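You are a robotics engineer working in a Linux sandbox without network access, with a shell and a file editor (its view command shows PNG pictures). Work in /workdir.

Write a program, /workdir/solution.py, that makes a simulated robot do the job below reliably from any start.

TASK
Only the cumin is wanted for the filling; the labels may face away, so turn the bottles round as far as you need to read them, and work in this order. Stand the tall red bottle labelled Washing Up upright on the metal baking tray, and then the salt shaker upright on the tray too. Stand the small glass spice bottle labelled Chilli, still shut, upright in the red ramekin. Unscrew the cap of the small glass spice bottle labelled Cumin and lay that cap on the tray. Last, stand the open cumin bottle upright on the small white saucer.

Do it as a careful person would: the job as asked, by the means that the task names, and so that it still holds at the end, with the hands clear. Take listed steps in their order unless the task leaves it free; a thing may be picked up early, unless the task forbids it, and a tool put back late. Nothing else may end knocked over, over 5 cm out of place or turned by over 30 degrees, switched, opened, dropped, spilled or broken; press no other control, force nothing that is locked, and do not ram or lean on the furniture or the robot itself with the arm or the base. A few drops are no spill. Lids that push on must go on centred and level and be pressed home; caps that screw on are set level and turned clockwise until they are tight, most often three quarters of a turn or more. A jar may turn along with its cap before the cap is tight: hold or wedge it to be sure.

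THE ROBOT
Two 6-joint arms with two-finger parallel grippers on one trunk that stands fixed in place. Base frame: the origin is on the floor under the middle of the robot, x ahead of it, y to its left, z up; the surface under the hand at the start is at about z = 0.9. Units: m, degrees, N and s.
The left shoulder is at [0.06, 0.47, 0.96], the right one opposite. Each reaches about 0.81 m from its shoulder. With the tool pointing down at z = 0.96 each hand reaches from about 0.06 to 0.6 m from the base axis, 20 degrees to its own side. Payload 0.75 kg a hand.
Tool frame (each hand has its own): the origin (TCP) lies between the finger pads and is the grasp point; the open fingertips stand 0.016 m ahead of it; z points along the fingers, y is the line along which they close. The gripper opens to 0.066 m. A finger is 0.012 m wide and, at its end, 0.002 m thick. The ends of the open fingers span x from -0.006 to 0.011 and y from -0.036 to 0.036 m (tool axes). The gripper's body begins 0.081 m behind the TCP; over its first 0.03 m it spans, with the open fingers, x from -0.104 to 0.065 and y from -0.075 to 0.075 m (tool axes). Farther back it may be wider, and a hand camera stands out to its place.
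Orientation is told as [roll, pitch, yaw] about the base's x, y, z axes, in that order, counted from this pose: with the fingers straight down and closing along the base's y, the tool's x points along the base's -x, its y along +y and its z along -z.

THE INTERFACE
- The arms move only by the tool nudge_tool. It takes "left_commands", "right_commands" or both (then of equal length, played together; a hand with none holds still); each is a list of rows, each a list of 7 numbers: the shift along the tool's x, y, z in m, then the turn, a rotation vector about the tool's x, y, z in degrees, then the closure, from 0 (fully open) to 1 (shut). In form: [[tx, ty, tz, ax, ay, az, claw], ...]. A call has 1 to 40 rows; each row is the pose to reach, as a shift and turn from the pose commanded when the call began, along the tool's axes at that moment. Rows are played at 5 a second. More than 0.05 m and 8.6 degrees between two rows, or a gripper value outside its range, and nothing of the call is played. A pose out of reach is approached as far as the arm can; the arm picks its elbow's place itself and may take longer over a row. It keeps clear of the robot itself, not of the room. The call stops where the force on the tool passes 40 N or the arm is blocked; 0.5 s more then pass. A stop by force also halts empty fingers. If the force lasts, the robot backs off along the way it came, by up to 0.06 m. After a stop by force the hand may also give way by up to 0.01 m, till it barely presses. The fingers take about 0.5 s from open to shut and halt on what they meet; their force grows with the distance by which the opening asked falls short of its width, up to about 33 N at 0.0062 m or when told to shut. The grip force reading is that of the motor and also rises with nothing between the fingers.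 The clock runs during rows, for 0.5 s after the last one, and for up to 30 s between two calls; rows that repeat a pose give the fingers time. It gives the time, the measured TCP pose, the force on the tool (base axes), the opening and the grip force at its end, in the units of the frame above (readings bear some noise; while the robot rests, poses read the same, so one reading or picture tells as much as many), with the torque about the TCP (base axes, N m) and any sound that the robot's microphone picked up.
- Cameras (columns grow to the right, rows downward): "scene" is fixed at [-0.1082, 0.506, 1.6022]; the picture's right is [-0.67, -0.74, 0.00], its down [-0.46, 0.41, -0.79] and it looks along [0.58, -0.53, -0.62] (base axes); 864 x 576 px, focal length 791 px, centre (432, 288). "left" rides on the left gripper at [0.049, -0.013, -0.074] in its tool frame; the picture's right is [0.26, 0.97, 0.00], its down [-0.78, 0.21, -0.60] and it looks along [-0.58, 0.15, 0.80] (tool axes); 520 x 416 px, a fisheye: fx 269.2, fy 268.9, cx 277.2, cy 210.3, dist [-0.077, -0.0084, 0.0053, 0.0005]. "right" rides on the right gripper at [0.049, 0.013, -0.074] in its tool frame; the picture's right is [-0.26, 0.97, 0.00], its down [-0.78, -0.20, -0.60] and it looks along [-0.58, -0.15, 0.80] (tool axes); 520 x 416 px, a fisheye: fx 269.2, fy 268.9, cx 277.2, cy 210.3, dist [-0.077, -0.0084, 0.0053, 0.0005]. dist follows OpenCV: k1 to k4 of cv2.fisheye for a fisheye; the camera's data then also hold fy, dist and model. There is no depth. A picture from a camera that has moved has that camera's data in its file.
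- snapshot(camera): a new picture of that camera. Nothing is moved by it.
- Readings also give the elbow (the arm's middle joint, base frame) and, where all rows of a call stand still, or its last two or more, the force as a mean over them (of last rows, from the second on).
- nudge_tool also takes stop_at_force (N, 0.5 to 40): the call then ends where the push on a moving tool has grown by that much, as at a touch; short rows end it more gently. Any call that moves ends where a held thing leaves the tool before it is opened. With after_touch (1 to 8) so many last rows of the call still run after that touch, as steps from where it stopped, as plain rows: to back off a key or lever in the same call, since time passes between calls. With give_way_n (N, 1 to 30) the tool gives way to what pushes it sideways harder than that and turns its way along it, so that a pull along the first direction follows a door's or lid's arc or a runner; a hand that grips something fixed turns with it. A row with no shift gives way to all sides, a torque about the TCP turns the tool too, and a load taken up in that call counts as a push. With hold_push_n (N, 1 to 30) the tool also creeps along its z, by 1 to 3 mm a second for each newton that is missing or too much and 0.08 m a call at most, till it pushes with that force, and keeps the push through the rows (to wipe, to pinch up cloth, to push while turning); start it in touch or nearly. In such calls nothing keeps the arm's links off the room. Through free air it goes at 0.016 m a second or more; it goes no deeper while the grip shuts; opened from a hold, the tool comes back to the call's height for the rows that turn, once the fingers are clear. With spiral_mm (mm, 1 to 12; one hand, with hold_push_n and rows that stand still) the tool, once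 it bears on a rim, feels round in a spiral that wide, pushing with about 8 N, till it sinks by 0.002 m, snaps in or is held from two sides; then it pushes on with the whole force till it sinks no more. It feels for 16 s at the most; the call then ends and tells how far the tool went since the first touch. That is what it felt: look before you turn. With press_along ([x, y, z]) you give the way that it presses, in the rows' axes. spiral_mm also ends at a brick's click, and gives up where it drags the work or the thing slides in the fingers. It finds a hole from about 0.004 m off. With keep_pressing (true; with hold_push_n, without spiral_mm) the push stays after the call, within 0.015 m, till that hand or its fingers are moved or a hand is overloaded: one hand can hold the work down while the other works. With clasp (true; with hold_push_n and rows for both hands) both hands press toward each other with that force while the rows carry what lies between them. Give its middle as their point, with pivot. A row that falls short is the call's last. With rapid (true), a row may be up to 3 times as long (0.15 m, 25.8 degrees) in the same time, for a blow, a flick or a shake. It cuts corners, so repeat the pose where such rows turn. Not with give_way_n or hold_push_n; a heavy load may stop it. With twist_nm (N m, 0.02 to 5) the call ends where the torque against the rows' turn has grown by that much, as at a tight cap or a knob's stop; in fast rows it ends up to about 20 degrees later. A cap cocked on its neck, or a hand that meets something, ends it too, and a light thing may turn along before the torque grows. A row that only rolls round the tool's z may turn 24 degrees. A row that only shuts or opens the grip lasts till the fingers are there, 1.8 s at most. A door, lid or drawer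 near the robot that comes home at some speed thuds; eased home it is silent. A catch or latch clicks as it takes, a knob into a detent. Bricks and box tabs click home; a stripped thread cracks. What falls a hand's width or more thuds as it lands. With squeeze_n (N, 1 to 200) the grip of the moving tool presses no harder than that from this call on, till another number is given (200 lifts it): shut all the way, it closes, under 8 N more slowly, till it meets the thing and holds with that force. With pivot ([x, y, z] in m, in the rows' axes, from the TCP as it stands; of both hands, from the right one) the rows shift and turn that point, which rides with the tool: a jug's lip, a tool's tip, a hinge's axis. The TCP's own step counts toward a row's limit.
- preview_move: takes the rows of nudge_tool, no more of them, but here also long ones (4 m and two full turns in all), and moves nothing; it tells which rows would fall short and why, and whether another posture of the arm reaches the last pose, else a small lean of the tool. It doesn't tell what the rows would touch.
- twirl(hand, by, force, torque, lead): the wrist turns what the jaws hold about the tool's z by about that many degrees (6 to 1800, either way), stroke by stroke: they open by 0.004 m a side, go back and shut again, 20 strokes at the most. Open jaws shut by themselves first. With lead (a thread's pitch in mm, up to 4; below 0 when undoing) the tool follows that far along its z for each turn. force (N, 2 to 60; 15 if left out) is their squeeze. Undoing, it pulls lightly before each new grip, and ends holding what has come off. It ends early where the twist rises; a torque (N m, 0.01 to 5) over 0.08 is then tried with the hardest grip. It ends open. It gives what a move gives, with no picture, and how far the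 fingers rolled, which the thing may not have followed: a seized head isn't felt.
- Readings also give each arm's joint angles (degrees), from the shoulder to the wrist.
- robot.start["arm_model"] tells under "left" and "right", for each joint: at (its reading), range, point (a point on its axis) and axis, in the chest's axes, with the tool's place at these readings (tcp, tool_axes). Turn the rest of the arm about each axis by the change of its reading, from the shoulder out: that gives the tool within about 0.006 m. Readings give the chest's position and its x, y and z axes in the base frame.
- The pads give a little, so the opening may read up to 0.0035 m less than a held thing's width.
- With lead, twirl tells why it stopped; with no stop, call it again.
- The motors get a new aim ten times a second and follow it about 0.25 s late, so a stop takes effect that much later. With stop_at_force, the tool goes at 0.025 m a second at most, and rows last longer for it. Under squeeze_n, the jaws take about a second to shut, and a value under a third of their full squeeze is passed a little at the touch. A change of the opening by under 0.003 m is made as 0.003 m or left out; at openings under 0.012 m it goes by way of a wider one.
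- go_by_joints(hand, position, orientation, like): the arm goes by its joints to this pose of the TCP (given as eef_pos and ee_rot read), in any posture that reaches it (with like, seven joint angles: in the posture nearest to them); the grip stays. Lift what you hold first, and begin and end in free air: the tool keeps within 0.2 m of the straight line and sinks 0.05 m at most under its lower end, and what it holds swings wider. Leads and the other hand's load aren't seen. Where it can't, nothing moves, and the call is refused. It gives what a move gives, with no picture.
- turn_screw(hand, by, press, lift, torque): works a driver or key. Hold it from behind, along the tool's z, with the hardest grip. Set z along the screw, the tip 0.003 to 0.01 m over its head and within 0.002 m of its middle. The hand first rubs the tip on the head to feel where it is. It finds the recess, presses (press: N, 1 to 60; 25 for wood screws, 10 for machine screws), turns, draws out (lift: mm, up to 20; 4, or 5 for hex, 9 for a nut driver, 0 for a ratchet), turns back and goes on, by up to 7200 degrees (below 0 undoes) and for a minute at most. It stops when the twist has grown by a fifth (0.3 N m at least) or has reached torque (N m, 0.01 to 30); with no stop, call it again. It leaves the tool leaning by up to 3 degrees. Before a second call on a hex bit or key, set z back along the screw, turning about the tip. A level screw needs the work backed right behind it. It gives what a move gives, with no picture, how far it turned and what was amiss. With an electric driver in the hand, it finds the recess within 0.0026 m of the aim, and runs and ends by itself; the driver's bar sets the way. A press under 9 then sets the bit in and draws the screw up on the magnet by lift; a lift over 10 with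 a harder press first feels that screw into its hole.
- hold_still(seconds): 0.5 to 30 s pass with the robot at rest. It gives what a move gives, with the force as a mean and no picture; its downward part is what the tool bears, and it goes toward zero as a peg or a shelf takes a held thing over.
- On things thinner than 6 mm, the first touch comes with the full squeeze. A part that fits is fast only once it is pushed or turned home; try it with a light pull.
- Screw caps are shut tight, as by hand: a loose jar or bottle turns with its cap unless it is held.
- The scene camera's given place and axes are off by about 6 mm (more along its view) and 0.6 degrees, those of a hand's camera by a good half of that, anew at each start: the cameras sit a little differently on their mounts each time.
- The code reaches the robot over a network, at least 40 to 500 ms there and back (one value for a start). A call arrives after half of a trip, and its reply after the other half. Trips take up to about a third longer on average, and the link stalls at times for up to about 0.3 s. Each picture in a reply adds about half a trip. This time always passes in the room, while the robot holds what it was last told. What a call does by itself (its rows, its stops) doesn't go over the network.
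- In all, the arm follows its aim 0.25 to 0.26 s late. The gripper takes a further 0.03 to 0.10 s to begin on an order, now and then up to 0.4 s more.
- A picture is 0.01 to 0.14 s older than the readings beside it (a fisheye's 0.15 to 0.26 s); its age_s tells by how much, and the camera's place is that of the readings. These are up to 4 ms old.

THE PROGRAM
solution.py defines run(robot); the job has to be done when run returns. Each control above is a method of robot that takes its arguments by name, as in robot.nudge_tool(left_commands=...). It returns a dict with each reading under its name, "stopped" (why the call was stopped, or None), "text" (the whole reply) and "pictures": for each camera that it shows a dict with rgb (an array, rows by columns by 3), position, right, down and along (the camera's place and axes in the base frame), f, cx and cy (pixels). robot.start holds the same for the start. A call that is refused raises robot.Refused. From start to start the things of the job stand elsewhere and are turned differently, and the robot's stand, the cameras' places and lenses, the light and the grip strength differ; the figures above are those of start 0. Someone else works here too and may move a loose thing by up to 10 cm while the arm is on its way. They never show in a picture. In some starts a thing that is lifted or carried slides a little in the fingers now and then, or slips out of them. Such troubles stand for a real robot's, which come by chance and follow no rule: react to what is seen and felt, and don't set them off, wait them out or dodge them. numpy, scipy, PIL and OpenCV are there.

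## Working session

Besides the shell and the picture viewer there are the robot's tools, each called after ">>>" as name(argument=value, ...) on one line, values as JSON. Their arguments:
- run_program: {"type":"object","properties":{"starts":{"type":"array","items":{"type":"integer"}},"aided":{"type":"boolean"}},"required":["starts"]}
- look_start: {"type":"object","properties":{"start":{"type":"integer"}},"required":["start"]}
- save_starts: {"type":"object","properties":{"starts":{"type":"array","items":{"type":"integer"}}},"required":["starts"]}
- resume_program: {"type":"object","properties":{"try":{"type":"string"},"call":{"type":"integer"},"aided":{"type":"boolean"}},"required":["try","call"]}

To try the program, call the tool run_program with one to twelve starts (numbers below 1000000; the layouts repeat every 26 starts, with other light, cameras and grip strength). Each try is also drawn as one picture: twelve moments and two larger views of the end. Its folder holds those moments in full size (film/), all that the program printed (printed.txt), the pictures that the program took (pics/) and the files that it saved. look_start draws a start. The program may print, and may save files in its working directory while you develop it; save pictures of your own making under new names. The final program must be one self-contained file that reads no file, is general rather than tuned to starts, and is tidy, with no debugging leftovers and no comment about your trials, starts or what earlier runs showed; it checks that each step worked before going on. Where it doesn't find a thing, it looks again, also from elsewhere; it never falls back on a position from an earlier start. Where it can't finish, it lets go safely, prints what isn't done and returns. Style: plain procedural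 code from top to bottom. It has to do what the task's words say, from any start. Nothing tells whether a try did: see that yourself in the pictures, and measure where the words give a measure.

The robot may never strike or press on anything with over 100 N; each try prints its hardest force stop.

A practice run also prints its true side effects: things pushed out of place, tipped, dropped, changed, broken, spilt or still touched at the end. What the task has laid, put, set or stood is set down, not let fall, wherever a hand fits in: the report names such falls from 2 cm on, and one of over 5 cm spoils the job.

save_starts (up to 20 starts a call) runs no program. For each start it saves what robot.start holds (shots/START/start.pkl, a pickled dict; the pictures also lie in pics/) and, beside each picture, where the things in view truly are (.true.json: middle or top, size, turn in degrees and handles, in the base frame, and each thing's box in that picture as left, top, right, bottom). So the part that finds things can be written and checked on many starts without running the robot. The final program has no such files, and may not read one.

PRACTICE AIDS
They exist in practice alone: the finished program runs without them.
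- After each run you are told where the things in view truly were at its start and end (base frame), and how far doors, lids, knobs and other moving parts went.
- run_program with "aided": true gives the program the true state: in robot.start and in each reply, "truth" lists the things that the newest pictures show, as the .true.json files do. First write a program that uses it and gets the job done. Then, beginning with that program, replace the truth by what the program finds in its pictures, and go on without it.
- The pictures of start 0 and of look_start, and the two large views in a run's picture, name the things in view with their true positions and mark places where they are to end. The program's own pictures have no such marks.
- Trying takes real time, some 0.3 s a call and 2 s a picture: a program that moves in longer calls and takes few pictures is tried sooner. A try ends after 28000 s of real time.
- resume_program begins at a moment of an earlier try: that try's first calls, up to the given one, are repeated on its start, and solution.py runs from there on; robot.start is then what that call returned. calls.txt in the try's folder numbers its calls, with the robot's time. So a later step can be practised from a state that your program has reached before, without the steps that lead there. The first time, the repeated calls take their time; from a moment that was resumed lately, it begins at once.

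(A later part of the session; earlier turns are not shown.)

```bash
cd /workdir && for s in 0 2 4 7 14 20; do echo "== $s"; grep -E "CHAOS|CUT|NOT SEEN|NO WAY|SLID|GONE|REFUSED|PLAN|missing \['|pull" runs/017_start$s/log.txt | cut -c1-150; done; echo; sed -n '/pull 3/,$p' runs/017_start20/log.txt | cut -c1-230 | awk '/  down/{d=$0;next} {if(d)print d; d=""; print}' | head -70
```

```text
== 0
56 CHAOS moved bottle 0.022 [0.355 0.347]
56 PLAN bottle tray 0.31 left [0.355, 0.347, 1.1, 20.0, 0.0, 0.0]
61 NOT SEEN bottle
76 PLAN bottle tray 0.32 left [0.365, 0.329, 1.1, 20.0, 0.0, 0.0]
146 CHAOS moved salt 0.023 [0.365 0.208]
146 PLAN salt tray 0.85 left [0.365, 0.208, 0.955, 45.0, 0.0, 0.0]
151 NOT SEEN salt
167 PLAN bottle tray 0.42 left [0.693, 0.243, 1.104, 20.0, 0.0, 0.0]
172 NOT SEEN bottle
180 PLAN salt tray 0.8 left [0.387, 0.213, 0.955, 45.0, 0.0, 0.0]
245 PLAN chilli ramekin 1.89 right [0.478, 0.105, 0.971, 22.0, 20.0, 0.0]
416 pull 2 -0.2 0.0372 0.0378
439 pull 3 6.2 0.0378 0.0378
457 CHAOS drop 1 [0.4   0.211 0.952]
457 NO WAY
491 CHAOS moved cap 0.045 [0.461 0.206]
491 PLAN cap tray 1.9 left [0.461, 0.206, 0.92, 90.0, 0.0, 0.0]
497 NOT SEEN cap
512 PLAN cap tray 1.94 left [0.419, 0.224, 0.92, 90.0, 0.0, 0.0]
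534 CUT left stopped in row 3 (left hand): the force on the tool passed its limit at 45 N (the readings are from after the stop); the commanded pose i
556 PLAN cap tray 1.89 left [0.419, 0.224, 0.92, 90.0, 0.0, 0.0]
579 CUT left stopped in row 5 (left hand): the force on the tool passed its limit at 40 N (the readings are from after the stop); the commanded pose i
600 PLAN cap tray 1.87 left [0.419, 0.223, 0.92, 90.0, 0.0, 0.0]
672 PLAN jar saucer 0.0 left [0.355, 0.111, 0.962, 30.0, 0.0, 0.0]
691 CUT left None ["left hand out of reach, approached as far as the arm can: row 6 (row 6: the arm can't take that pose from this posture; short by 0
708 PLAN jar saucer 0.0 left [0.355, 0.111, 0.962, 30.0, 0.0, 0.0]
== 2
57 CHAOS moved bottle 0.091 [0.395 0.456]
57 PLAN bottle tray 0.3 left [0.395, 0.456, 1.1, 20.0, 0.0, 0.0]
62 NOT SEEN bottle
77 PLAN bottle tray 0.3 left [0.369, 0.37, 1.1, 20.0, 0.0, 0.0]
143 PLAN salt tray 0.16 left [0.378, 0.215, 0.955, 45.0, 0.0, 0.0]
215 PLAN chilli ramekin 0.9 right [0.32, 0.047, 0.971, 30.0, 0.0, 0.0]
385 pull 2 1.1 0.0376 0.0396
406 pull 3 8.4 0.0376 0.0396
425 CHAOS drop 6 [0.508 0.285 0.972]
425 NO WAY
464 CHAOS moved cap 0.024 [0.463 0.279]
464 PLAN cap tray 1.74 left [0.463, 0.279, 0.92, 90.0, 0.0, 0.0]
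471 NOT SEEN cap
488 PLAN cap tray 1.73 left [0.44, 0.284, 0.92, 90.0, 0.0, 0.0]
543 CHAOS moved jar 0.035 [0.478 0.145]
543 PLAN jar saucer 0.0 left [0.478, 0.145, 0.962, 30.0, 0.0, 0.0]
549 NOT SEEN jar
564 PLAN jar saucer 0.0 left [0.444, 0.156, 0.962, 30.0, 0.0, 0.0]
== 4
62 PLAN bottle tray 0.31 left [0.312, 0.375, 1.1, 20.0, 0.0, 0.0]
122 CHAOS moved salt 0.081 [0.464 0.212]
122 PLAN salt tray 0.64 left [0.464, 0.212, 0.955, 45.0, -20.0, 0.0]
128 NOT SEEN salt
142 PLAN salt tray 2.16 left [0.382, 0.208, 0.96, 55.0, -20.0, 0.0]
214 PLAN chilli ramekin 0.9 right [0.43, 0.056, 0.971, 30.0, 0.0, 0.0]
380 pull 2 -0.9 0.0374 0.0394
401 pull 3 12.0 0.0378 0.0394
420 CHAOS drop 3 [0.432 0.243 0.956]
420 NO WAY
453 PLAN cap tray 1.91 left [0.444, 0.256, 0.92, 90.0, 0.0, 0.0]
507 PLAN jar saucer 0.0 left [0.363, 0.14, 0.962, 30.0, 0.0, 0.0]
== 7
61 CHAOS moved bottle 0.079 [0.434 0.422]
61 PLAN bottle tray 0.3 left [0.434, 0.422, 1.1, 20.0, 0.0, 0.0]
67 NOT SEEN bottle
84 PLAN bottle tray 0.3 left [0.437, 0.345, 1.1, 20.0, 0.0, 0.0]
166 PLAN salt tray 0.32 left [0.38, 0.212, 0.955, 45.0, 0.0, 0.0]
247 CHAOS moved ramekin 0.048 [ 0.615 -0.079]
247 PLAN chilli ramekin 0.93 right [0.415, 0.05, 0.971, 30.0, 0.0, 0.0]
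347 CHAOS moved cumin 0.046 [0.44  0.244]
347 PLAN cumin counter 0.0 left [0.44, 0.244, 0.962, 30.0, 0.0, 0.0]
352 NOT SEEN cumin
370 PLAN cumin counter 0.0 left [0.482, 0.229, 0.962, 30.0, 0.0, 0.0]
533 pull 2 0.7 0.0381 0.04
555 pull 3 10.5 0.0379 0.04
575 CHAOS drop 3 [0.459 0.217 0.954]
575 NO WAY
611 PLAN cap tray 2.4 left [0.479, 0.213, 0.92, 90.0, 20.0, 0.0]
668 PLAN jar saucer 0.0 left [0.391, 0.117, 0.962, 30.0, 0.0, 0.0]
== 14
70 PLAN bottle tray 1.06 left [0.422, 0.368, 1.1, 20.0, 0.0, 0.0]
146 CHAOS moved salt 0.053 [0.41  0.255]
146 PLAN salt tray 2.66 left [0.41, 0.255, 0.955, 35.0, 0.0, 0.0]
153 NOT SEEN salt
172 PLAN salt tray 2.57 left [0.429, 0.206, 0.955, 35.0, 0.0, 0.0]
310 SURVEY 9 missing ['salt']
310 PLAN salt tray 2.8 left [0.628, 0.057, 0.959, 35.0, 0.0, 0.0]
318 NOT SEEN salt
346 CHAOS moved ramekin 0.059 [ 0.649 -0.112]
346 PLAN chilli ramekin 0.94 right [0.334, -0.065, 0.971, 30.0, 0.0, 0.0]
459 PLAN salt tray 3.28 left [0.634, 0.063, 0.959, 35.0, 0.0, 0.0]
466 NOT SEEN salt
535 SURVEY 9 missing ['salt']
535 PLAN salt tray 4.03 left [0.643, 0.091, 0.959, 35.0, 0.0, 0.0]
542 NOT SEEN salt
580 PLAN cumin counter 0.0 left [0.533, 0.196, 0.962, 30.0, 0.0, 0.0]
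755 pull 2 1.3 0.0374 0.041
778 pull 3 9.4 0.0374 0.041
802 CHAOS drop 6 [0.499 0.242 0.956]
802 NO WAY
841 CHAOS moved cap 0.079 [0.452 0.297]
841 PLAN cap tray 5.66 left [0.452, 0.297, 0.92, 90.0, 0.0, 0.0]
848 NOT SEEN cap
869 PLAN salt tray 0.32 left [0.627, 0.101, 0.959, 35.0, 0.0, 0.0]
876 NOT SEEN salt
904 PLAN cap tray 5.7 left [0.501, 0.237, 0.92, 90.0, 0.0, 0.0]
969 CHAOS moved saucer 0.023 [ 0.482 -0.135]
969 PLAN jar saucer 0.0 right [0.393, 0.118, 0.962, 30.0, 0.0, 0.0]
1061 PLAN jar saucer 0.0 right [0.484, -0.134, 0.969, 30.0, 0.0, 0.0]
== 20
58 PLAN bottle tray 1.39 left [0.369, 0.346, 1.1, 10.0, 0.0, 0.0]
128 PLAN salt tray 0.3 left [0.429, 0.165, 0.955, 35.0, 0.0, 0.0]
204 PLAN chilli ramekin 0.92 right [0.395, 0.086, 0.971, 30.0, 0.0, 0.0]
225 SLID
255 PLAN chilli ramekin 0.93 right [0.395, 0.086, 0.971, 30.0, 0.0, 0.0]
340 PLAN cumin counter 0.0 left [0.476, 0.066, 0.962, 30.0, 0.0, 0.0]
490 pull 2 -0.2 0.0377 0.0409
510 pull 3 10.5 0.0377 0.0409
531 CHAOS drop 10 [0.54  0.245 0.973]
531 NO WAY
564 CHAOS moved cap 0.056 [0.486 0.207]
564 PLAN cap tray 5.58 left [0.486, 0.207, 0.92, 90.0, 0.0, 0.0]
570 NOT SEEN cap
577 PLAN cap tray 7.52 left [0.537, 0.23, 0.921, 80.0, 20.0, 0.0]
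637 PLAN jar saucer 0.0 right [0.392, 0.119, 0.962, 30.0, 0.0, 0.0]
670 GOAL GONE
745 SURVEY 9 missing ['jar']
794 SURVEY 9 missing ['jar']

510 pull 3 10.5 0.0377 0.0409
514 face#49 l 
531 CHAOS drop 10 [0.54  0.245 0.973]
531 NO WAY
537 travel left [0.33, 0.26, 1.27, 68.0, 0.0, 0.0] 0.051
548 travel right [0.3, -0.22, 1.24, 70.0, 0.0, 0.0] 0.038
554 look#50 l cap 0.67/1.0 s3 | jar 0.94/1.0 s0 | sau 0.83/0.5 s0 | bot 0.83/0.5 s0 | ram 0.69/0.4 s0 | chi 0.19/0.7 G0.33/0.9(0.77,-0.30) X | tra 0.98/0.8 s0 | sal 0.98/0.9 s1
556 look#51 r cap 1.00/1.0 s0 | jar 0.33/0.2 X | sau 1.00/1.0 s0 | bot 0.93/1.0 s0 | ram 0.78/0.6 s0 | chi 1.00/0.7 s0 | tra 0.84/0.8 s0 | sal 0.45/0.7 G0.61/0.5(0.68,0.15) X
556 travel left [0.3, 0.39, 1.28, 72.0, 0.0, 0.0] 0.235
560 look#52 l cap 1.00/1.0 s0 | jar 0.95/1.0 s1 | sau 0.91/0.9 s0 | bot 0.90/1.0 s0 | tra 0.90/0.6 s0
560 travel left [0.33, 0.26, 1.27, 68.0, 0.0, 0.0] 0.233
564 SURVEY 3 missing []
564 CHAOS moved cap 0.056 [0.486 0.207]
564 PLAN cap tray 5.58 left [0.486, 0.207, 0.92, 90.0, 0.0, 0.0]
564 travel left [0.47, 0.175, 0.986, 90.0, 0.0, 0.0] 0.008
570 look#53 l cap 0.00/1.0 X | jar 0.83/0.9 s3 | bot 0.13/0.2 X | ram 0.53/0.4 s3 | chi 0.62/0.7 X | tra 0.76/0.6 s5 | sal 0.48/0.9 X
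570 NOT SEEN cap
570 travel left [0.33, 0.26, 1.27, 68.0, 0.0, 0.0] 0.007
576 look#54 l cap 0.00/1.0 G0.91/1.0(0.54,0.23) | jar 0.92/1.0 s1 | sau 0.79/0.5 s0 | bot 0.89/0.6 s0 | ram 0.69/0.5 s0 | chi 0.21/0.7 G0.33/0.9(0.77,-0.30) X | tra 0.98/0.8 s0 | sal 0.98/0.9 s0
577 look#55 r cap 0.99/1.0 s0 | jar 0.41/0.2 s2 | sau 1.00/1.0 s0 | bot 0.94/1.0 s0 | ram 0.80/0.6 s0 | chi 1.00/0.7 s0 | tra 0.84/0.8 s0 | sal 0.40/0.7 G0.60/0.5(0.68,0.14) X
577 SURVEY 2 missing []
577 PLAN cap tray 7.52 left [0.537, 0.23, 0.921, 80.0, 20.0, 0.0]
577 travel left [0.502, 0.233, 0.968, 80.0, 20.0, 0.0] 0.024
584 look#56 l cap 0.95/1.0 s1 | bot 0.56/0.3 s1 | tra 0.40/0.3 s11 | sal 0.08/0.4 X
584 travel left [0.536, 0.23, 0.968, 80.0, 20.0, 0.0] 0.02
587 settled left 0 [-0.7  1.2  0.2]
591 settled left 1 [ 0.1 -0.2 -2.1]
594 closed left cap 0.0375 32.2
596 face#57 l 
598 lifted 0.0375
598 way [[0.535, 0.228, 0.955, 79.953, 19.722, -0.585], [0.535, 0.228, 0.968, 79.953, 19.722, -0.585], [0.584, 0.258, 0.971, 69.976, 9.861, -0.292], [0.634, 0.288, 0.971, 60.0, 0.0, 0.0]]
604 settled left 1 [ 1.2  1.  -1.7]
604 carried 0.0375
605 look#58 l bot 0.63/0.6 s9 | tra 0.24/0.2 X | sal 0.56/0.4 s48 X
607 look#59 r jar 0.52/0.3 s1 | sau 1.00/1.0 s0 | bot 0.94/1.0 s0 | ram 0.89/0.6 s0 | chi 1.00/0.7 s0 | tra 0.93/0.7 s0 | sal 0.35/0.7 X
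622   down [ 0.1 -1.7 -3.6] [6.5, -1.2, 13.1] 0.0375
629 travel left [0.33, 0.26, 1.27, 68.0, 0.0, 0.0] 0.02
635 look#60 l cap 1.00/1.0 s0 | jar 0.87/1.0 s0 | sau 0.85/0.5 s1 | bot 0.77/0.5 s1 | ram 0.67/0.4 s0 | chi 0.19/0.7 G0.33/0.9(0.77,-0.30) X | tra 0.99/0.8 s0 | sal 0.98/0.9 s1
637 look#61 r cap 0.97/1.0 s0 | jar 0.49/0.3 s1 | sau 1.00/1.0 s0 | bot 0.94/1.0 s0 | ram 0.83/0.6 s0 | chi 1.00/0.7 s0 | tra 0.84/0.8 s0 | sal 0.33/0.6 G0.56/0.5(0.68,0.14) X
637 SURVEY 2 missing []
637 PLAN jar saucer 0.0 right [0.392, 0.119, 0.962, 30.0, 0.0, 0.0]
637 travel right [0.375, 0.088, 1.032, 50.0, 0.0, 0.0] 0.012
644 look#62 r cap 1.00/1.0 s0 | jar 0.87/1.0 s11 | bot 0.38/0.3 X | ram 0.13/0.1 X | tra 0.61/0.7 s4 | sal 0.43/0.7 X
644 travel right [0.392, 0.119, 1.032, 30.0, 0.0, 0.0] 0.006
649 settled right 0 [ 0.9 -0.9 -1.5]
653 settled right 0 [0.  0.4 1.5]
656 closed right jar 0.0409 33.0
658 face#63 r 
660 lifted 0.0409
662 face#64 r 
662 slide 0 0.99 0.99 0.0409
662 way [[0.392, 0.12, 0.993, 30.374, -0.06, -0.461], [0.392, 0.12, 0.997, 30.374, -0.06, -0.461], [0.436, -0.016, 0.997, 30.187, -0.03, -0.231], [0.481, -0.152, 1.016, 30.0, 0.0, 0.0]]
668 settled right 0 [ 0.8 -0.7 -1.2]
668 carried 0.0331
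669 look#65 r cap 0.56/1.0 s2 | sau 0.18/0.2 X | tra 0.48/0.5 s1 | sal 0.19/0.2 X
670 look#66 l cap 1.00/1.0 s0 | sau 0.39/0.4 s57 G0.72/0.4(0.48,-0.18) X | bot 0.77/0.5 s0 | ram 0.71/0.5 s0 | chi 0.21/0.7 X | tra 0.99/0.9 s0 | sal 1.00/0.9 s0
670 GOAL GONE
670 way [[0.481, -0.152, 1.016, 29.781, 0.154, -0.27], [0.481, -0.152, 1.016, 29.781, 0.154, -0.27], [0.436, -0.016, 0.997, 29.89, 0.077, -0.135], [0.39, 0.12, 0.997, 30.0, 0.0, 0.0]]
677 settled right 0 [ 1.3 -1.4  1.8]
677 carried 0.0331
678 face#67 r 
678 slide 11 0.68 0.43 0.0331
683   down [-0.4  1.2 36.3] [-5.4, -11.4, 5.2] 0.0329
690 travel right [0.3, -0.22, 1.24, 70.0, 0.0, 0.0] 0.004
696 look#68 l cap 1.00/1.0 s0 | jar 0.38/1.0 G0.39/1.0(0.39,0.13) X | sau 0.39/0.4 s65 G0.85/0.5(0.48,-0.18) X | bot 0.76/0.5 s0 | ram 0.68/0.5 s0 | chi 0.20/0.7 G0.33/0.9(0.77,-0.30) X | tra 0.99/0.9 s0 | sal 0.98/0.9 s1
698 look#69 r cap 0.93/1.0 s0 | jar 0.32/0.3 X | sau 0.29/1.0 G1.00/1.0(0.49,-0.18) | bot 0.94/1.0 s0 | ram 0.74/0.6 s0 | chi 1.00/0.7 s0 | tra 0.82/0.7 s0 | sal 0.22/0.7 G0.49/0.7(0.76,-0.10) X
698 travel left [0.3, 0.39, 1.28, 72.0, 0.0, 0.0] 0.236
703 look#70 l cap 1.00/1.0 s0 | jar 0.43/1.0 G0.41/1.0(0.39,0.13) X | sau 0.92/0.9 s0 | bot 0.90/1.0 s1 | tra 0.90/0.6 s0
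703 travel left [0.27, 0.14, 1.24, 68.0, 0.0, 0.0] 0.204
709 look#71 l cap 1.00/1.0 s0 | jar 0.29/1.0 G0.50/0.6(0.60,0.27) X | sau 0.99/1.0 s0 | bot 0.89/1.0 s0 | ram 0.82/0.6 s0 | chi 0.30/0.6 G0.49/0.7(0.84,-0.16) X | tra 0.98/0.7 s0 | sal 0.91/0.9 s1
```

View /workdir/runs/017_start20/film.png

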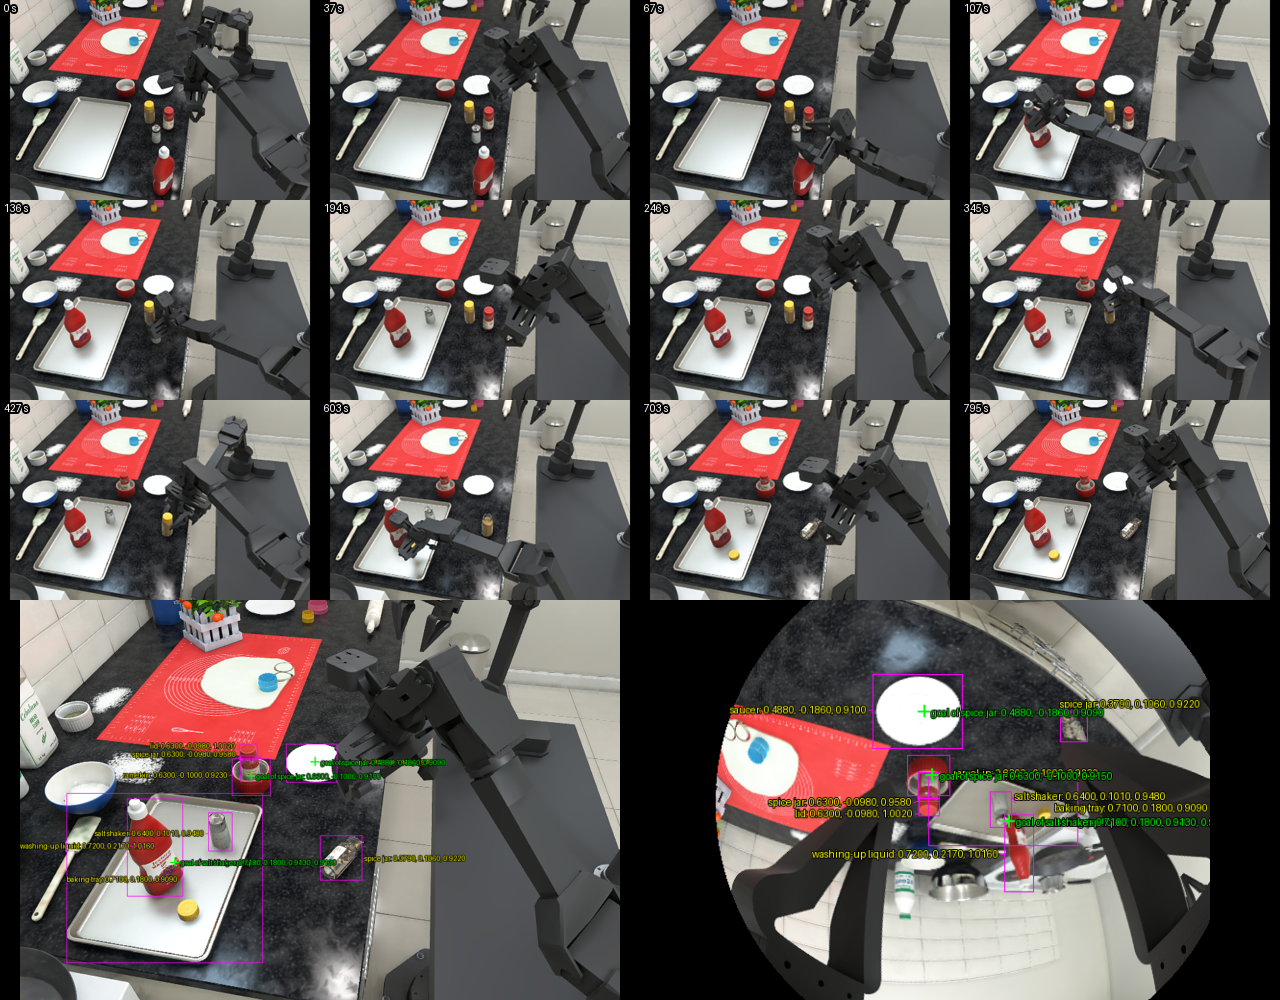

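```bash
cd /workdir && python tmp/rec.py raw 017_start20 63 64 65 66 67 68; for d in runs/01[0-7]_*; do awk -v d=${d#runs/} '/PLAN/{n=$3; g=$4; s=""; ev=0} /closed/{w=$5; t0=$1; s="w" $5} /lifted/{s=s " lift@" $1-t0 " " $3; if($3<w-0.002)ev=1} /carried/{s=s " carried@" $1-t0 " " $3; if($3<w-0.002)ev=1} / slide /{s=s " slide" $3 "(" $4 ")"; if($3>2)ev=1} /CUT/{if(s!=""){s=s " CUT@" $1-t0 " " $5 $6; if($0~/left the tool/){ev=1; s=s " LEFT"}}} /  down/{dn=$0} /SURVEY/{if(ev&&s!="")print d, n, s, substr(dn,index(dn,"["),22); ev=0; s=""}' $d/log.txt; done
```

```text
012_start105 bottle w0.0293 lift@3 0.0166 carried@10 0.0166 [ 0.7  0.2 31.7] [27.4
012_start111 cumin  lift@161 0.0379 carried@166 0.0379 [ 0.9  0.6 -4.1] [-8.3
012_start116 cumin  lift@167 0.0373 carried@172 0.0373 [ 0.3  1.  -5. ] [-2.3
012_start117 cumin  lift@160 0.0375 carried@166 0.0375 [ 0.4  0.3 -4. ] [-6.0
012_start118 cumin  lift@156 0.0371 carried@170 0.0371 [1.3 1.4 2.1] [-5.9, 2
012_start122 cumin  lift@165 0.0373 carried@170 0.0373 [ 0.8 -1.   0.6] [5.2,
012_start123 cumin  lift@161 0.0373 carried@165 0.0373 [1.5 0.7 1.9] [26.1, -
012_start125 chilli  lift@188 0.0373 carried@193 0.0373 [ 1.4 -0.5  1.1] [7.0,
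012_start125 jar w0.0421 CUT@2 inrow LEFT [ 0.3  0.1 33.8] [-3.7
012_start126 bottle w0.0288 lift@3 0.0165 carried@12 0.0165 [-0.2 -0.8 28.1] [-11.
012_start126 salt w0.0367 lift@4 0.035 carried@9 0.0323 CUT@23 ["lefthand [ 0.5  0.8 22.5] [4.7,
012_start126 cumin  lift@189 0.0374 carried@194 0.0374 [0.3 1.  2.1] [-15.4, 
012_start129 cumin  lift@175 0.0374 carried@180 0.0374 [ 0.9  0.7 -1.7] [5.9,
013_start105 bottle w0.0293 lift@5 0.0293 slide0(1.0) CUT@9 inrow LEFT 
013_start105 cumin w0.0398 carried@106 0.0376 [ 0.6  0.2 -3.3] [-11.
013_start118 cumin w0.0411 carried@106 0.0371 [ 1.4 -1.2 -2.8] [11.1
013_start122 cumin w0.0408 carried@109 0.0375 [1.8 0.9 2.9] [-3.8, 1
013_start123 cumin w0.0394 carried@104 0.0373 [ 1.3 -0.1 -0.6] [14.6
013_start125 chilli w0.0408 carried@105 0.0373 [ 1.4  0.6 -0.2] [10.5
013_start126 chilli w0.0411 lift@6 0.0411 slide0(0.98) CUT@11 inrow LEFT [ 0.6 -1.4  0.5] [-12.
013_start126 cumin w0.04 carried@125 0.0374 [ 0.2 -0.9  0. ] [-10.
013_start126 jar w0.0414 lift@5 0.0321 slide24(0.76) [ 0.4  0.3 31.4] [-4.4
013_start140 chilli w0.0395 carried@111 0.0372 [ 0.5 -0.3  2.5] [11.5
013_start142 cumin w0.04 carried@110 0.0372 [ 1.2 -0.6 -2.6] [10.3
013_start146 chilli w0.0396 carried@120 0.0372 [1.1 0.7 0. ] [-10.4, 
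013_start148 cumin w0.04 carried@107 0.0365 [ 1.9  0.9 -5.6] [15.1
013_start154 salt w0.0361 lift@4 0.0361 slide0(0.91) carried@11 0.0357 slide3(0.68) [2.2 0.3 0.5] [0.4, -0
014_start195501 cumin w0.0409 carried@104 0.0381 [ 0.5 -0.1 -4.3] [-12.
014_start269858 chilli w0.0401 carried@104 0.0377 [ 0.5 -0.5 -1.7] [0.9,
014_start422759 cumin w0.041 lift@4 0.0367 slide24(0.67) [ 0.4 -0.9 27.3] [0.9,
014_start422759 cumin w0.0403 carried@108 0.0372 [ 0.2 -0.4  3.6] [-19.
014_start426969 salt w0.0365 lift@4 0.0365 slide0(0.93) carried@19 0.0358 slide4(0.73) [ 1.4 -0.8  2.1] [9.1,
014_start426969 chilli w0.0395 carried@104 0.0372 [ 1.   0.5 -1.9] [0.9,
014_start426969 jar w0.0412 lift@5 0.0321 slide19(0.76) [-0.9 -0.5 34. ] [-0.5
014_start437848 cumin w0.0411 carried@112 0.0378 [ 0.5  1.1 -0.5] [-14.
014_start52019 cumin w0.0398 carried@102 0.0374 [ 1.8 -0.  -1.3] [22.9
014_start636099 cumin w0.0394 carried@103 0.0373 [ 1.8 -0.1 -2.9] [18.4
014_start796011 chilli w0.041 lift@5 0.041 slide0(0.99) carried@13 0.041 slide3(0.82) [0.1 0.8 6.5] [-12.3, 
014_start796011 chilli w0.041 carried@107 0.0372 [1.4 0.2 2.4] [1.3, -0
014_start905751 chilli w0.0396 CUT@82 inrow LEFT [ 0.3  0.8 -0.2] [0.4,
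014_start905751 chilli w0.0392 CUT@40 inrow LEFT CUT@61 inrow CUT@63 inrow CUT@69 inrow CUT@72 ['righthand CUT@73 ['righthand CUT@74 ['righthand CUT@76 inrow CUT@80 inrow CUT@85 inrow CUT@88 inrow [ 0.3  0.8 -0.2] [0.4,
014_start905751 chilli w0.0396 carried@92 0.0363 [1.  0.5 6.3] [-1.5, 2
014_start90950 chilli w0.041 carried@108 0.0372 [ 1.2  1.  -0.9] [9.8,
017_start20 chilli w0.0414 lift@5 0.0384 slide25(0.75) [-0.4  0.4 29.2] [2.9,
017_start20 jar w0.0409 lift@4 0.0409 slide0(0.99) carried@12 0.0331 carried@21 0.0331 slide11(0.68) [-0.4  1.2 36.3] [-5.4
```

View /workdir/tmp/a.png

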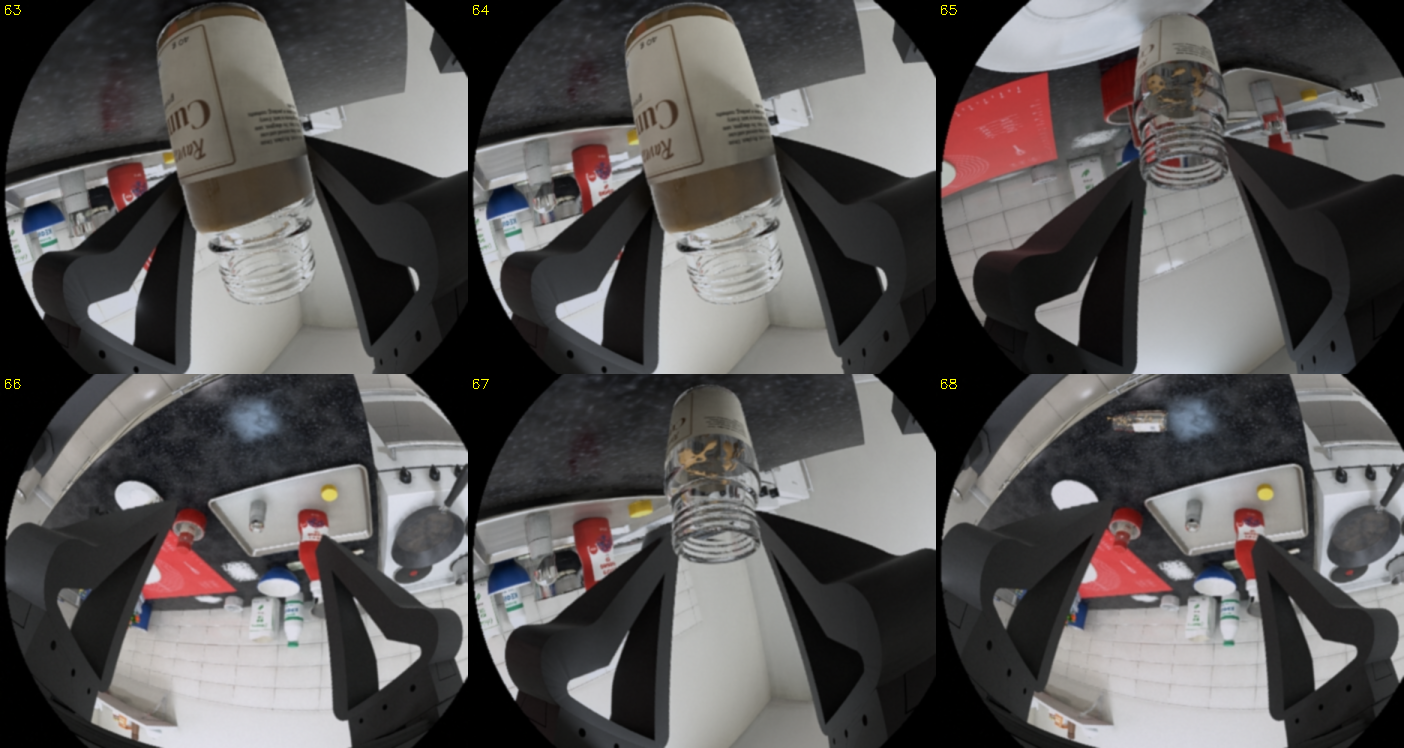

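```bash
cd /workdir && F='/  down/{d=$0;next} {if(d)print d; d=""; print}'; awk '$1>=512 && $1<=720' runs/017_start0/log.txt | grep -vE 'look#|face|travel' | cut -c1-200 | awk "$F"; echo; awk '$1>=172 && $1<=346' runs/017_start14/log.txt | grep -vE 'face|travel' | sed -E 's/(look#[0-9]+ .) .*(tra [^|]*\|)/\1 \2/' | cut -c1-200 | awk "$F"; awk '$1>=140 && $1<=182' runs/017_start0/log.txt | cut -c1-220
```

```text
512 SURVEY 3 missing []
512 PLAN cap tray 1.94 left [0.419, 0.224, 0.92, 90.0, 0.0, 0.0]
521 settled left 0 [-0.5 -0.3  1.3]
534 CUT left stopped in row 3 (left hand): the force on the tool passed its limit at 45 N (the readings are from after the stop); the commanded pose is now the measured one []
556 SURVEY 3 missing []
556 PLAN cap tray 1.89 left [0.419, 0.224, 0.92, 90.0, 0.0, 0.0]
565 settled left 0 [ 0.3 -0.2  0.9]
579 CUT left stopped in row 5 (left hand): the force on the tool passed its limit at 40 N (the readings are from after the stop); the commanded pose is now the measured one []
600 SURVEY 3 missing []
600 PLAN cap tray 1.87 left [0.419, 0.223, 0.92, 90.0, 0.0, 0.0]
610 settled left 0 [-0.7 -0.5  1.6]
627 settled left 7 [-0.1 -0.3  4.6]
630 closed left cap 0.0374 32.0
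634 lifted 0.0374
634 way [[0.419, 0.223, 0.976, 88.658, 0.0, -0.057], [0.419, 0.223, 0.96, 88.658, 0.0, -0.057], [0.507, 0.279, 0.977, 84.329, 10.0, -0.028], [0.594, 0.335, 0.977, 80.0, 20.0, 0.0]]
644 settled left 2 [0.5 0.2 0.9]
644 carried 0.0374
659   down [0.5 0.4 9.5] [-17.3, 6.6, 2.5] 0.0374
672 SURVEY 2 missing []
672 PLAN jar saucer 0.0 left [0.355, 0.111, 0.962, 30.0, 0.0, 0.0]
689 settled left 3 [ 0.6  0.9 -1.1]
691 CUT left None ["left hand out of reach, approached as far as the arm can: row 6 (row 6: the arm can't take that pose from this posture; short by 0.008 m and 0.0 degrees)"]
708 SURVEY 2 missing []
708 PLAN jar saucer 0.0 left [0.355, 0.111, 0.962, 30.0, 0.0, 0.0]
717 settled left 0 [-1.7 -1.  -1.5]
720 settled left 0 [-0.3 -0.1 -1.4]

172 SURVEY 3 missing []
172 PLAN salt tray 2.57 left [0.429, 0.206, 0.955, 35.0, 0.0, 0.0]
178 look#17 l tra 0.53/0.6 s5 | sal 0.92/0.8 s2
182 settled left 0 [-0.9  1.3 -0. ]
188 settled left 1 [-0.3  0.9 -1.3]
192 closed left salt 0.0366 28.2
198 lifted 0.0366
200 slide 0 0.96 0.96 0.0366
200 way [[0.428, 0.206, 0.988, 35.167, -0.003, 1.097], [0.428, 0.206, 0.988, 35.167, -0.003, 1.097], [0.486, 0.04, 0.988, 35.083, -0.002, 0.548], [0.656, 0.086, 1.006, 35.0, 0.0, 0.0]]
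212 settled left 2 [ 0.7 -0.9 -1.4]
212 carried 0.0366
214 look#20 l ram 0.94/0.7 s6 | tra 0.26/0.2 X
216 look#21 r cum 0.84/0.8 s1 | sau 1.00/1.0 s0 | bot 0.12/0.1 X | ram 1.00/1.0 s0 | chi 1.00/0.9 s0 | tra 0.75/0.4 s0
218 slide 0 0.93 0.93 0.0366
236   down [-0.1 -1.5 -2.5] [3.2, -1.3, 5.1] 0.0366
251 look#23 l tra 0.99/0.7 s1 | sal 0.78/0.9 s8
253 look#24 r tra 0.82/0.7 s0 | sal 0.08/0.9 G0.81/0.9(0.64,0.06)
259 look#25 l cum 0.57/0.4 s1 | sau 1.00/0.6 s0 | bot 0.90/1.0 s1 | chi 0.97/0.9 s0 | tra 0.99/0.6 s0
266 look#26 l tra 0.88/0.5 s22 | sal 0.06/0.2 X
276 look#27 r tra 0.76/0.6 s0 | sal 0.30/0.3 X
282 look#28 r tra 0.90/0.6 s1 | sal 0.68/0.9 G0.68/0.9(0.63,0.06) X
292 look#29 l tra 0.95/0.8 s1 | sal 0.24/0.8 G0.78/0.9(0.65,0.09) X
299 look#30 l tra 0.82/0.5 s1 | sal 0.08/0.1 X
306 look#31 l tra 0.94/0.7 s0 | sal 0.13/0.9 G0.61/0.6(0.60,0.14) X
310 SURVEY 9 missing ['salt']
310 PLAN salt tray 2.8 left [0.628, 0.057, 0.959, 35.0, 0.0, 0.0]
318 look#32 l tra 0.28/0.2 X | sal 0.27/0.9 X
318 NOT SEEN salt
325 look#33 l tra 0.98/0.7 s1 | sal 0.10/0.8 G0.88/0.9(0.64,0.09)
328 look#34 r tra 0.81/0.7 s0 | sal 0.21/0.9 G0.72/0.9(0.63,0.06) X
334 look#35 l cum 0.61/0.4 s0 | sau 1.00/0.6 s0 | bot 0.90/1.0 s0 | chi 0.97/0.9 s1 | tra 0.98/0.6 s0
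341 look#36 l tra 0.90/0.6 s20 | sal 0.89/0.6 s3
346 SURVEY 4 missing []
346 CHAOS moved ramekin 0.059 [ 0.649 -0.112]
346 PLAN chilli ramekin 0.94 right [0.334, -0.065, 0.971, 30.0, 0.0, 0.0]
144 look#15 l cum 1.00/1.0 s2 | sau 1.00/0.7 s0 | bot 0.46/0.5 s5 | ram 1.00/0.8 s0 | chi 0.99/0.9 s0 | tra 0.99/0.8 s1 | sal 0.79/1.0 s0
146 look#16 r sau 1.00/1.0 s0 | bot 0.95/1.0 s6 | ram 1.00/1.0 s0 | chi 1.00/0.7 s0 | tra 0.77/0.6 s1
146 SURVEY 2 missing []
146 CHAOS moved salt 0.023 [0.365 0.208]
146 PLAN salt tray 0.85 left [0.365, 0.208, 0.955, 45.0, 0.0, 0.0]
146 travel left [0.338, 0.23, 1.022, 50.0, 0.0, 0.0] 0.013
151 look#17 l cum 0.02/0.1 X | sau 0.28/0.2 X | ram 0.89/0.6 s2 | chi 0.55/0.6 s1 | tra 0.53/0.6 s4 | sal 0.36/0.9 X
151 NOT SEEN salt
151 travel left [0.33, 0.26, 1.27, 68.0, 0.0, 0.0] 0.012
156 look#18 l cum 1.00/1.0 s1 | sau 1.00/0.7 s0 | bot 0.36/0.5 s1 | ram 1.00/0.9 s0 | chi 0.99/0.9 s0 | tra 0.99/0.8 s1 | sal 0.31/1.0 G0.72/1.0(0.39,0.21)
158 look#19 r sau 1.00/1.0 s0 | bot 0.95/1.0 s1 | ram 0.99/1.0 s0 | chi 0.99/0.7 s1 | tra 0.76/0.6 s1
158 travel left [0.3, 0.39, 1.28, 72.0, 0.0, 0.0] 0.23
162 look#20 l cum 1.00/1.0 s3 | sau 1.00/1.0 s0 | bot 0.63/1.0 s35 G0.88/1.0(0.69,0.24) | ram 0.12/0.1 X | chi 0.75/0.6 s3 | tra 0.99/0.6 s1 | sal 0.95/1.0 s0
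162 travel left [0.33, 0.26, 1.27, 68.0, 0.0, 0.0] 0.231
167 SURVEY 3 missing []
167 PLAN bottle tray 0.42 left [0.693, 0.243, 1.104, 20.0, 0.0, 0.0]
167 travel left [0.637, 0.263, 1.175, 42.0, 0.0, 0.0] 0.031
172 look#21 l bot 0.50/1.0 X | tra 0.35/0.3 X
172 NOT SEEN bottle
172 travel left [0.33, 0.26, 1.27, 68.0, 0.0, 0.0] 0.03
178 look#22 l cum 1.00/1.0 s1 | sau 1.00/0.7 s0 | bot 0.46/0.5 s13 | ram 0.99/0.8 s3 | chi 0.98/0.9 s0 | tra 0.96/0.8 s3 | sal 0.78/1.0 s1
180 look#23 r sau 0.99/1.0 s0 | bot 0.90/1.0 s1 | ram 0.99/1.0 s0 | chi 0.99/0.7 s0 | tra 0.74/0.6 s1
180 SURVEY 2 missing []
180 PLAN salt tray 0.8 left [0.387, 0.213, 0.955, 45.0, 0.0, 0.0]
180 travel left [0.359, 0.234, 1.022, 50.0, 0.0, 0.0] 0.013
```

```bash
cd /workdir && cat tmp/thing.py | head -30; python tmp/rec.py 017_start14 23 24 28 29 32 33
```

```text
# thing.py name half  run[:last_n] ... : crops round a thing in all looks in which it exists and is in the picture
import sys; sys.path.insert(0,'/workdir/tmp')
from rec import *
name=sys.argv[1];H=float(sys.argv[2]);ims=[];lab=[];S=75
for a in sys.argv[3:]:
    a,sel=(a.split(':')+[''])[:2]
    D=pickle.load(open(glob.glob('/workdir/runs/*'+a+'/rec.pkl')[-1],'rb'));mine=[]
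    for i,e in enumerate(D):
        load(e)
        if not things[name]['known'] or is_held(name): continue
        if name=='salt' and things[name]['floor']==TOP: continue
        R=Fake();R.e=e;v=take_view(R,e['hand']);cam=camera_pose(v['hand'],v['q'],belief['x'])
        P=foot_of(name)+[0,0,KINDS[name]['body'][:,2].max()/2]
        u=pixels(v['lens'],cam,P);h=H*270/np.linalg.norm(P-cam[0]);s=S/h
        if not(10<u[0]<510 and 10<u[1]<406) or v['blind'][int(u[1]),int(u[0])]: continue
        M=np.array([[-s,0,S+s*u[0]],[0,-s,S+s*u[1]]])
        mine.append((cv2.warpAffine(np.uint8(np.clip(v['lens']['rgb']*arms[e['hand']]['gain'],0,255))[...,::-1].copy(),M,(2*S,2*S),flags=cv2.INTER_CUBIC),'%s:%d%s'%(a[-3:],i,e['hand'][0])))
    mine=eval('mine[%s]'%sel.replace('_',':')) if sel else mine
    ims+=[m[0] for m in mine];lab+=[m[1] for m in mine]
mont(ims,'/workdir/tmp/a.png',9,1,lab)
```

View /workdir/tmp/a.png

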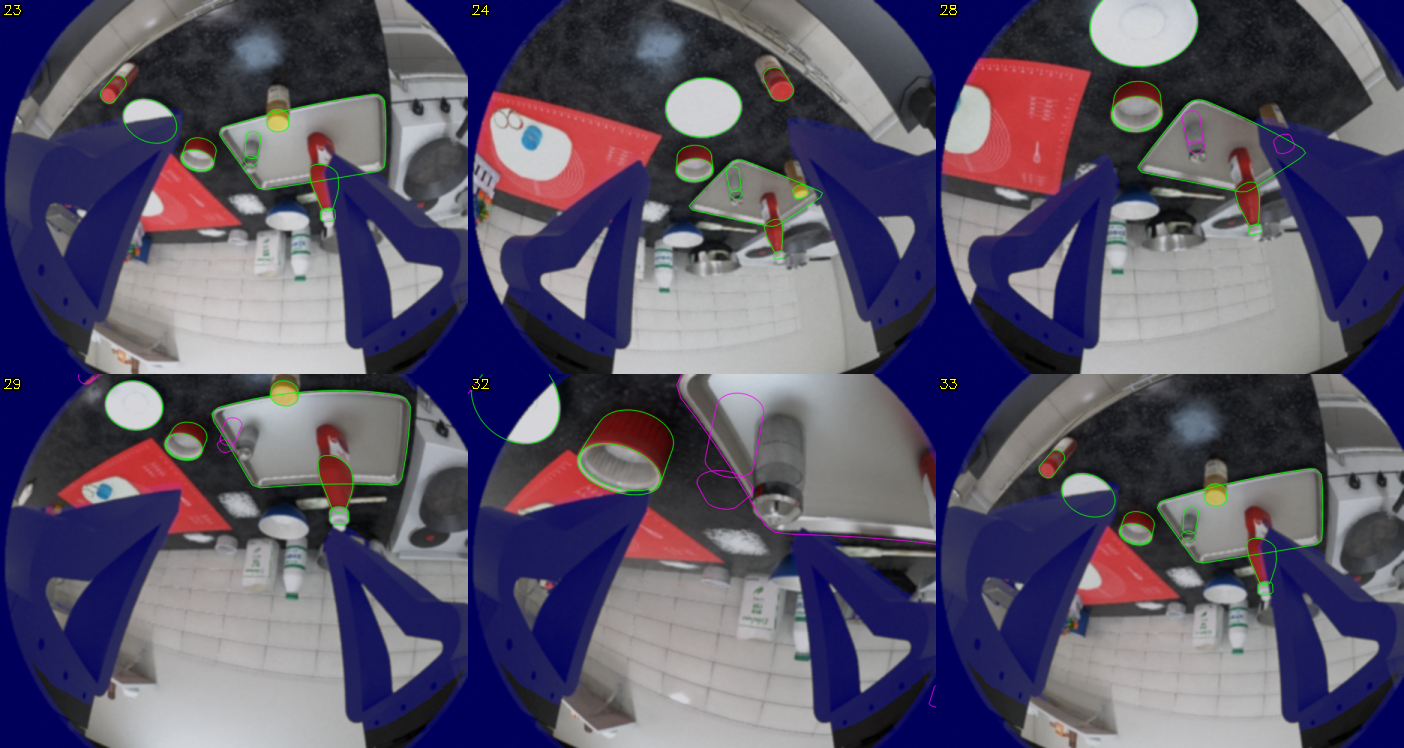

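```bash
cd /workdir && cat tmp/saltexp.py | head -50; python tmp/thing.py salt 0.085 014_start195501:0_5 014_start269858:0_4 014_start422759:0_5 014_start426969:0_4 014_start437848:0_5 014_start52019:0_4 014_start613509:0_5 014_start636099:0_4 014_start796011:0_5 014_start801857:0_4 017_start0:0_5 017_start7:0_4
```

```text
import sys; sys.path.insert(0,'/workdir/tmp')
from rec import *
import rec
def K(n): return cv2.getStructuringElement(cv2.MORPH_ELLIPSE,(n,n))
def chans(v):
    g=v['rgb'][...,1];out={}
    out['odd']=(v['odd'],(30,90))
    for m in (1,5,7):
      for k,lv in ((21,(15,45)),(21,(25,55)),(25,(25,55))):
        h=cv2.medianBlur(np.uint8(np.minimum(g,255)),m).astype(np.float32) if m>1 else g
        c=cv2.morphologyEx(h,cv2.MORPH_CLOSE,K(k))
        out['bh%d/%d/%d'%(k,m,lv[0])]=(np.minimum(500*(c-h)/(c+10),150),lv)
    return out
res={}
for d in sorted(glob.glob('/workdir/runs/012*')):
    D=pickle.load(open(d+'/rec.pkl','rb'));n=0
    for i,e in enumerate(D):
        load(e)
        if not things['salt']['known'] or is_held('salt') or things['salt']['floor']==TOP: continue
        R=Fake();R.e=e;v=take_view(R,e['hand']);cam=camera_pose(v['hand'],v['q'],belief['x'])
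        blind=v['blind']|hidden_by_arms(v)
        for r in KINDS['salt']['rivals']:
            if r in on_counter(): blind|=mask_of(r,v)
        row=[]
        for k,(im,lv) in chans(v).items():
            sh={'odd':np.clip((np.where(blind,np.float32('nan'),im)-lv[0])/float(lv[1]-lv[0]),0,1).astype(np.float32)}
            s,vis,p=best_pose('salt',v,cam,sh,[pose_of('salt')],0.012)
            row.append(s)
        if vis<0.8: continue
        res.setdefault((d[-3:]=='126',e['hand']),[]).append(row);n+=1
        if n>=7: break
print(list(chans(v)))
for k,r in sorted(res.items()):
    print(k,len(r));print(np.percentile(r,[0,10,25,50,100],axis=0))
```

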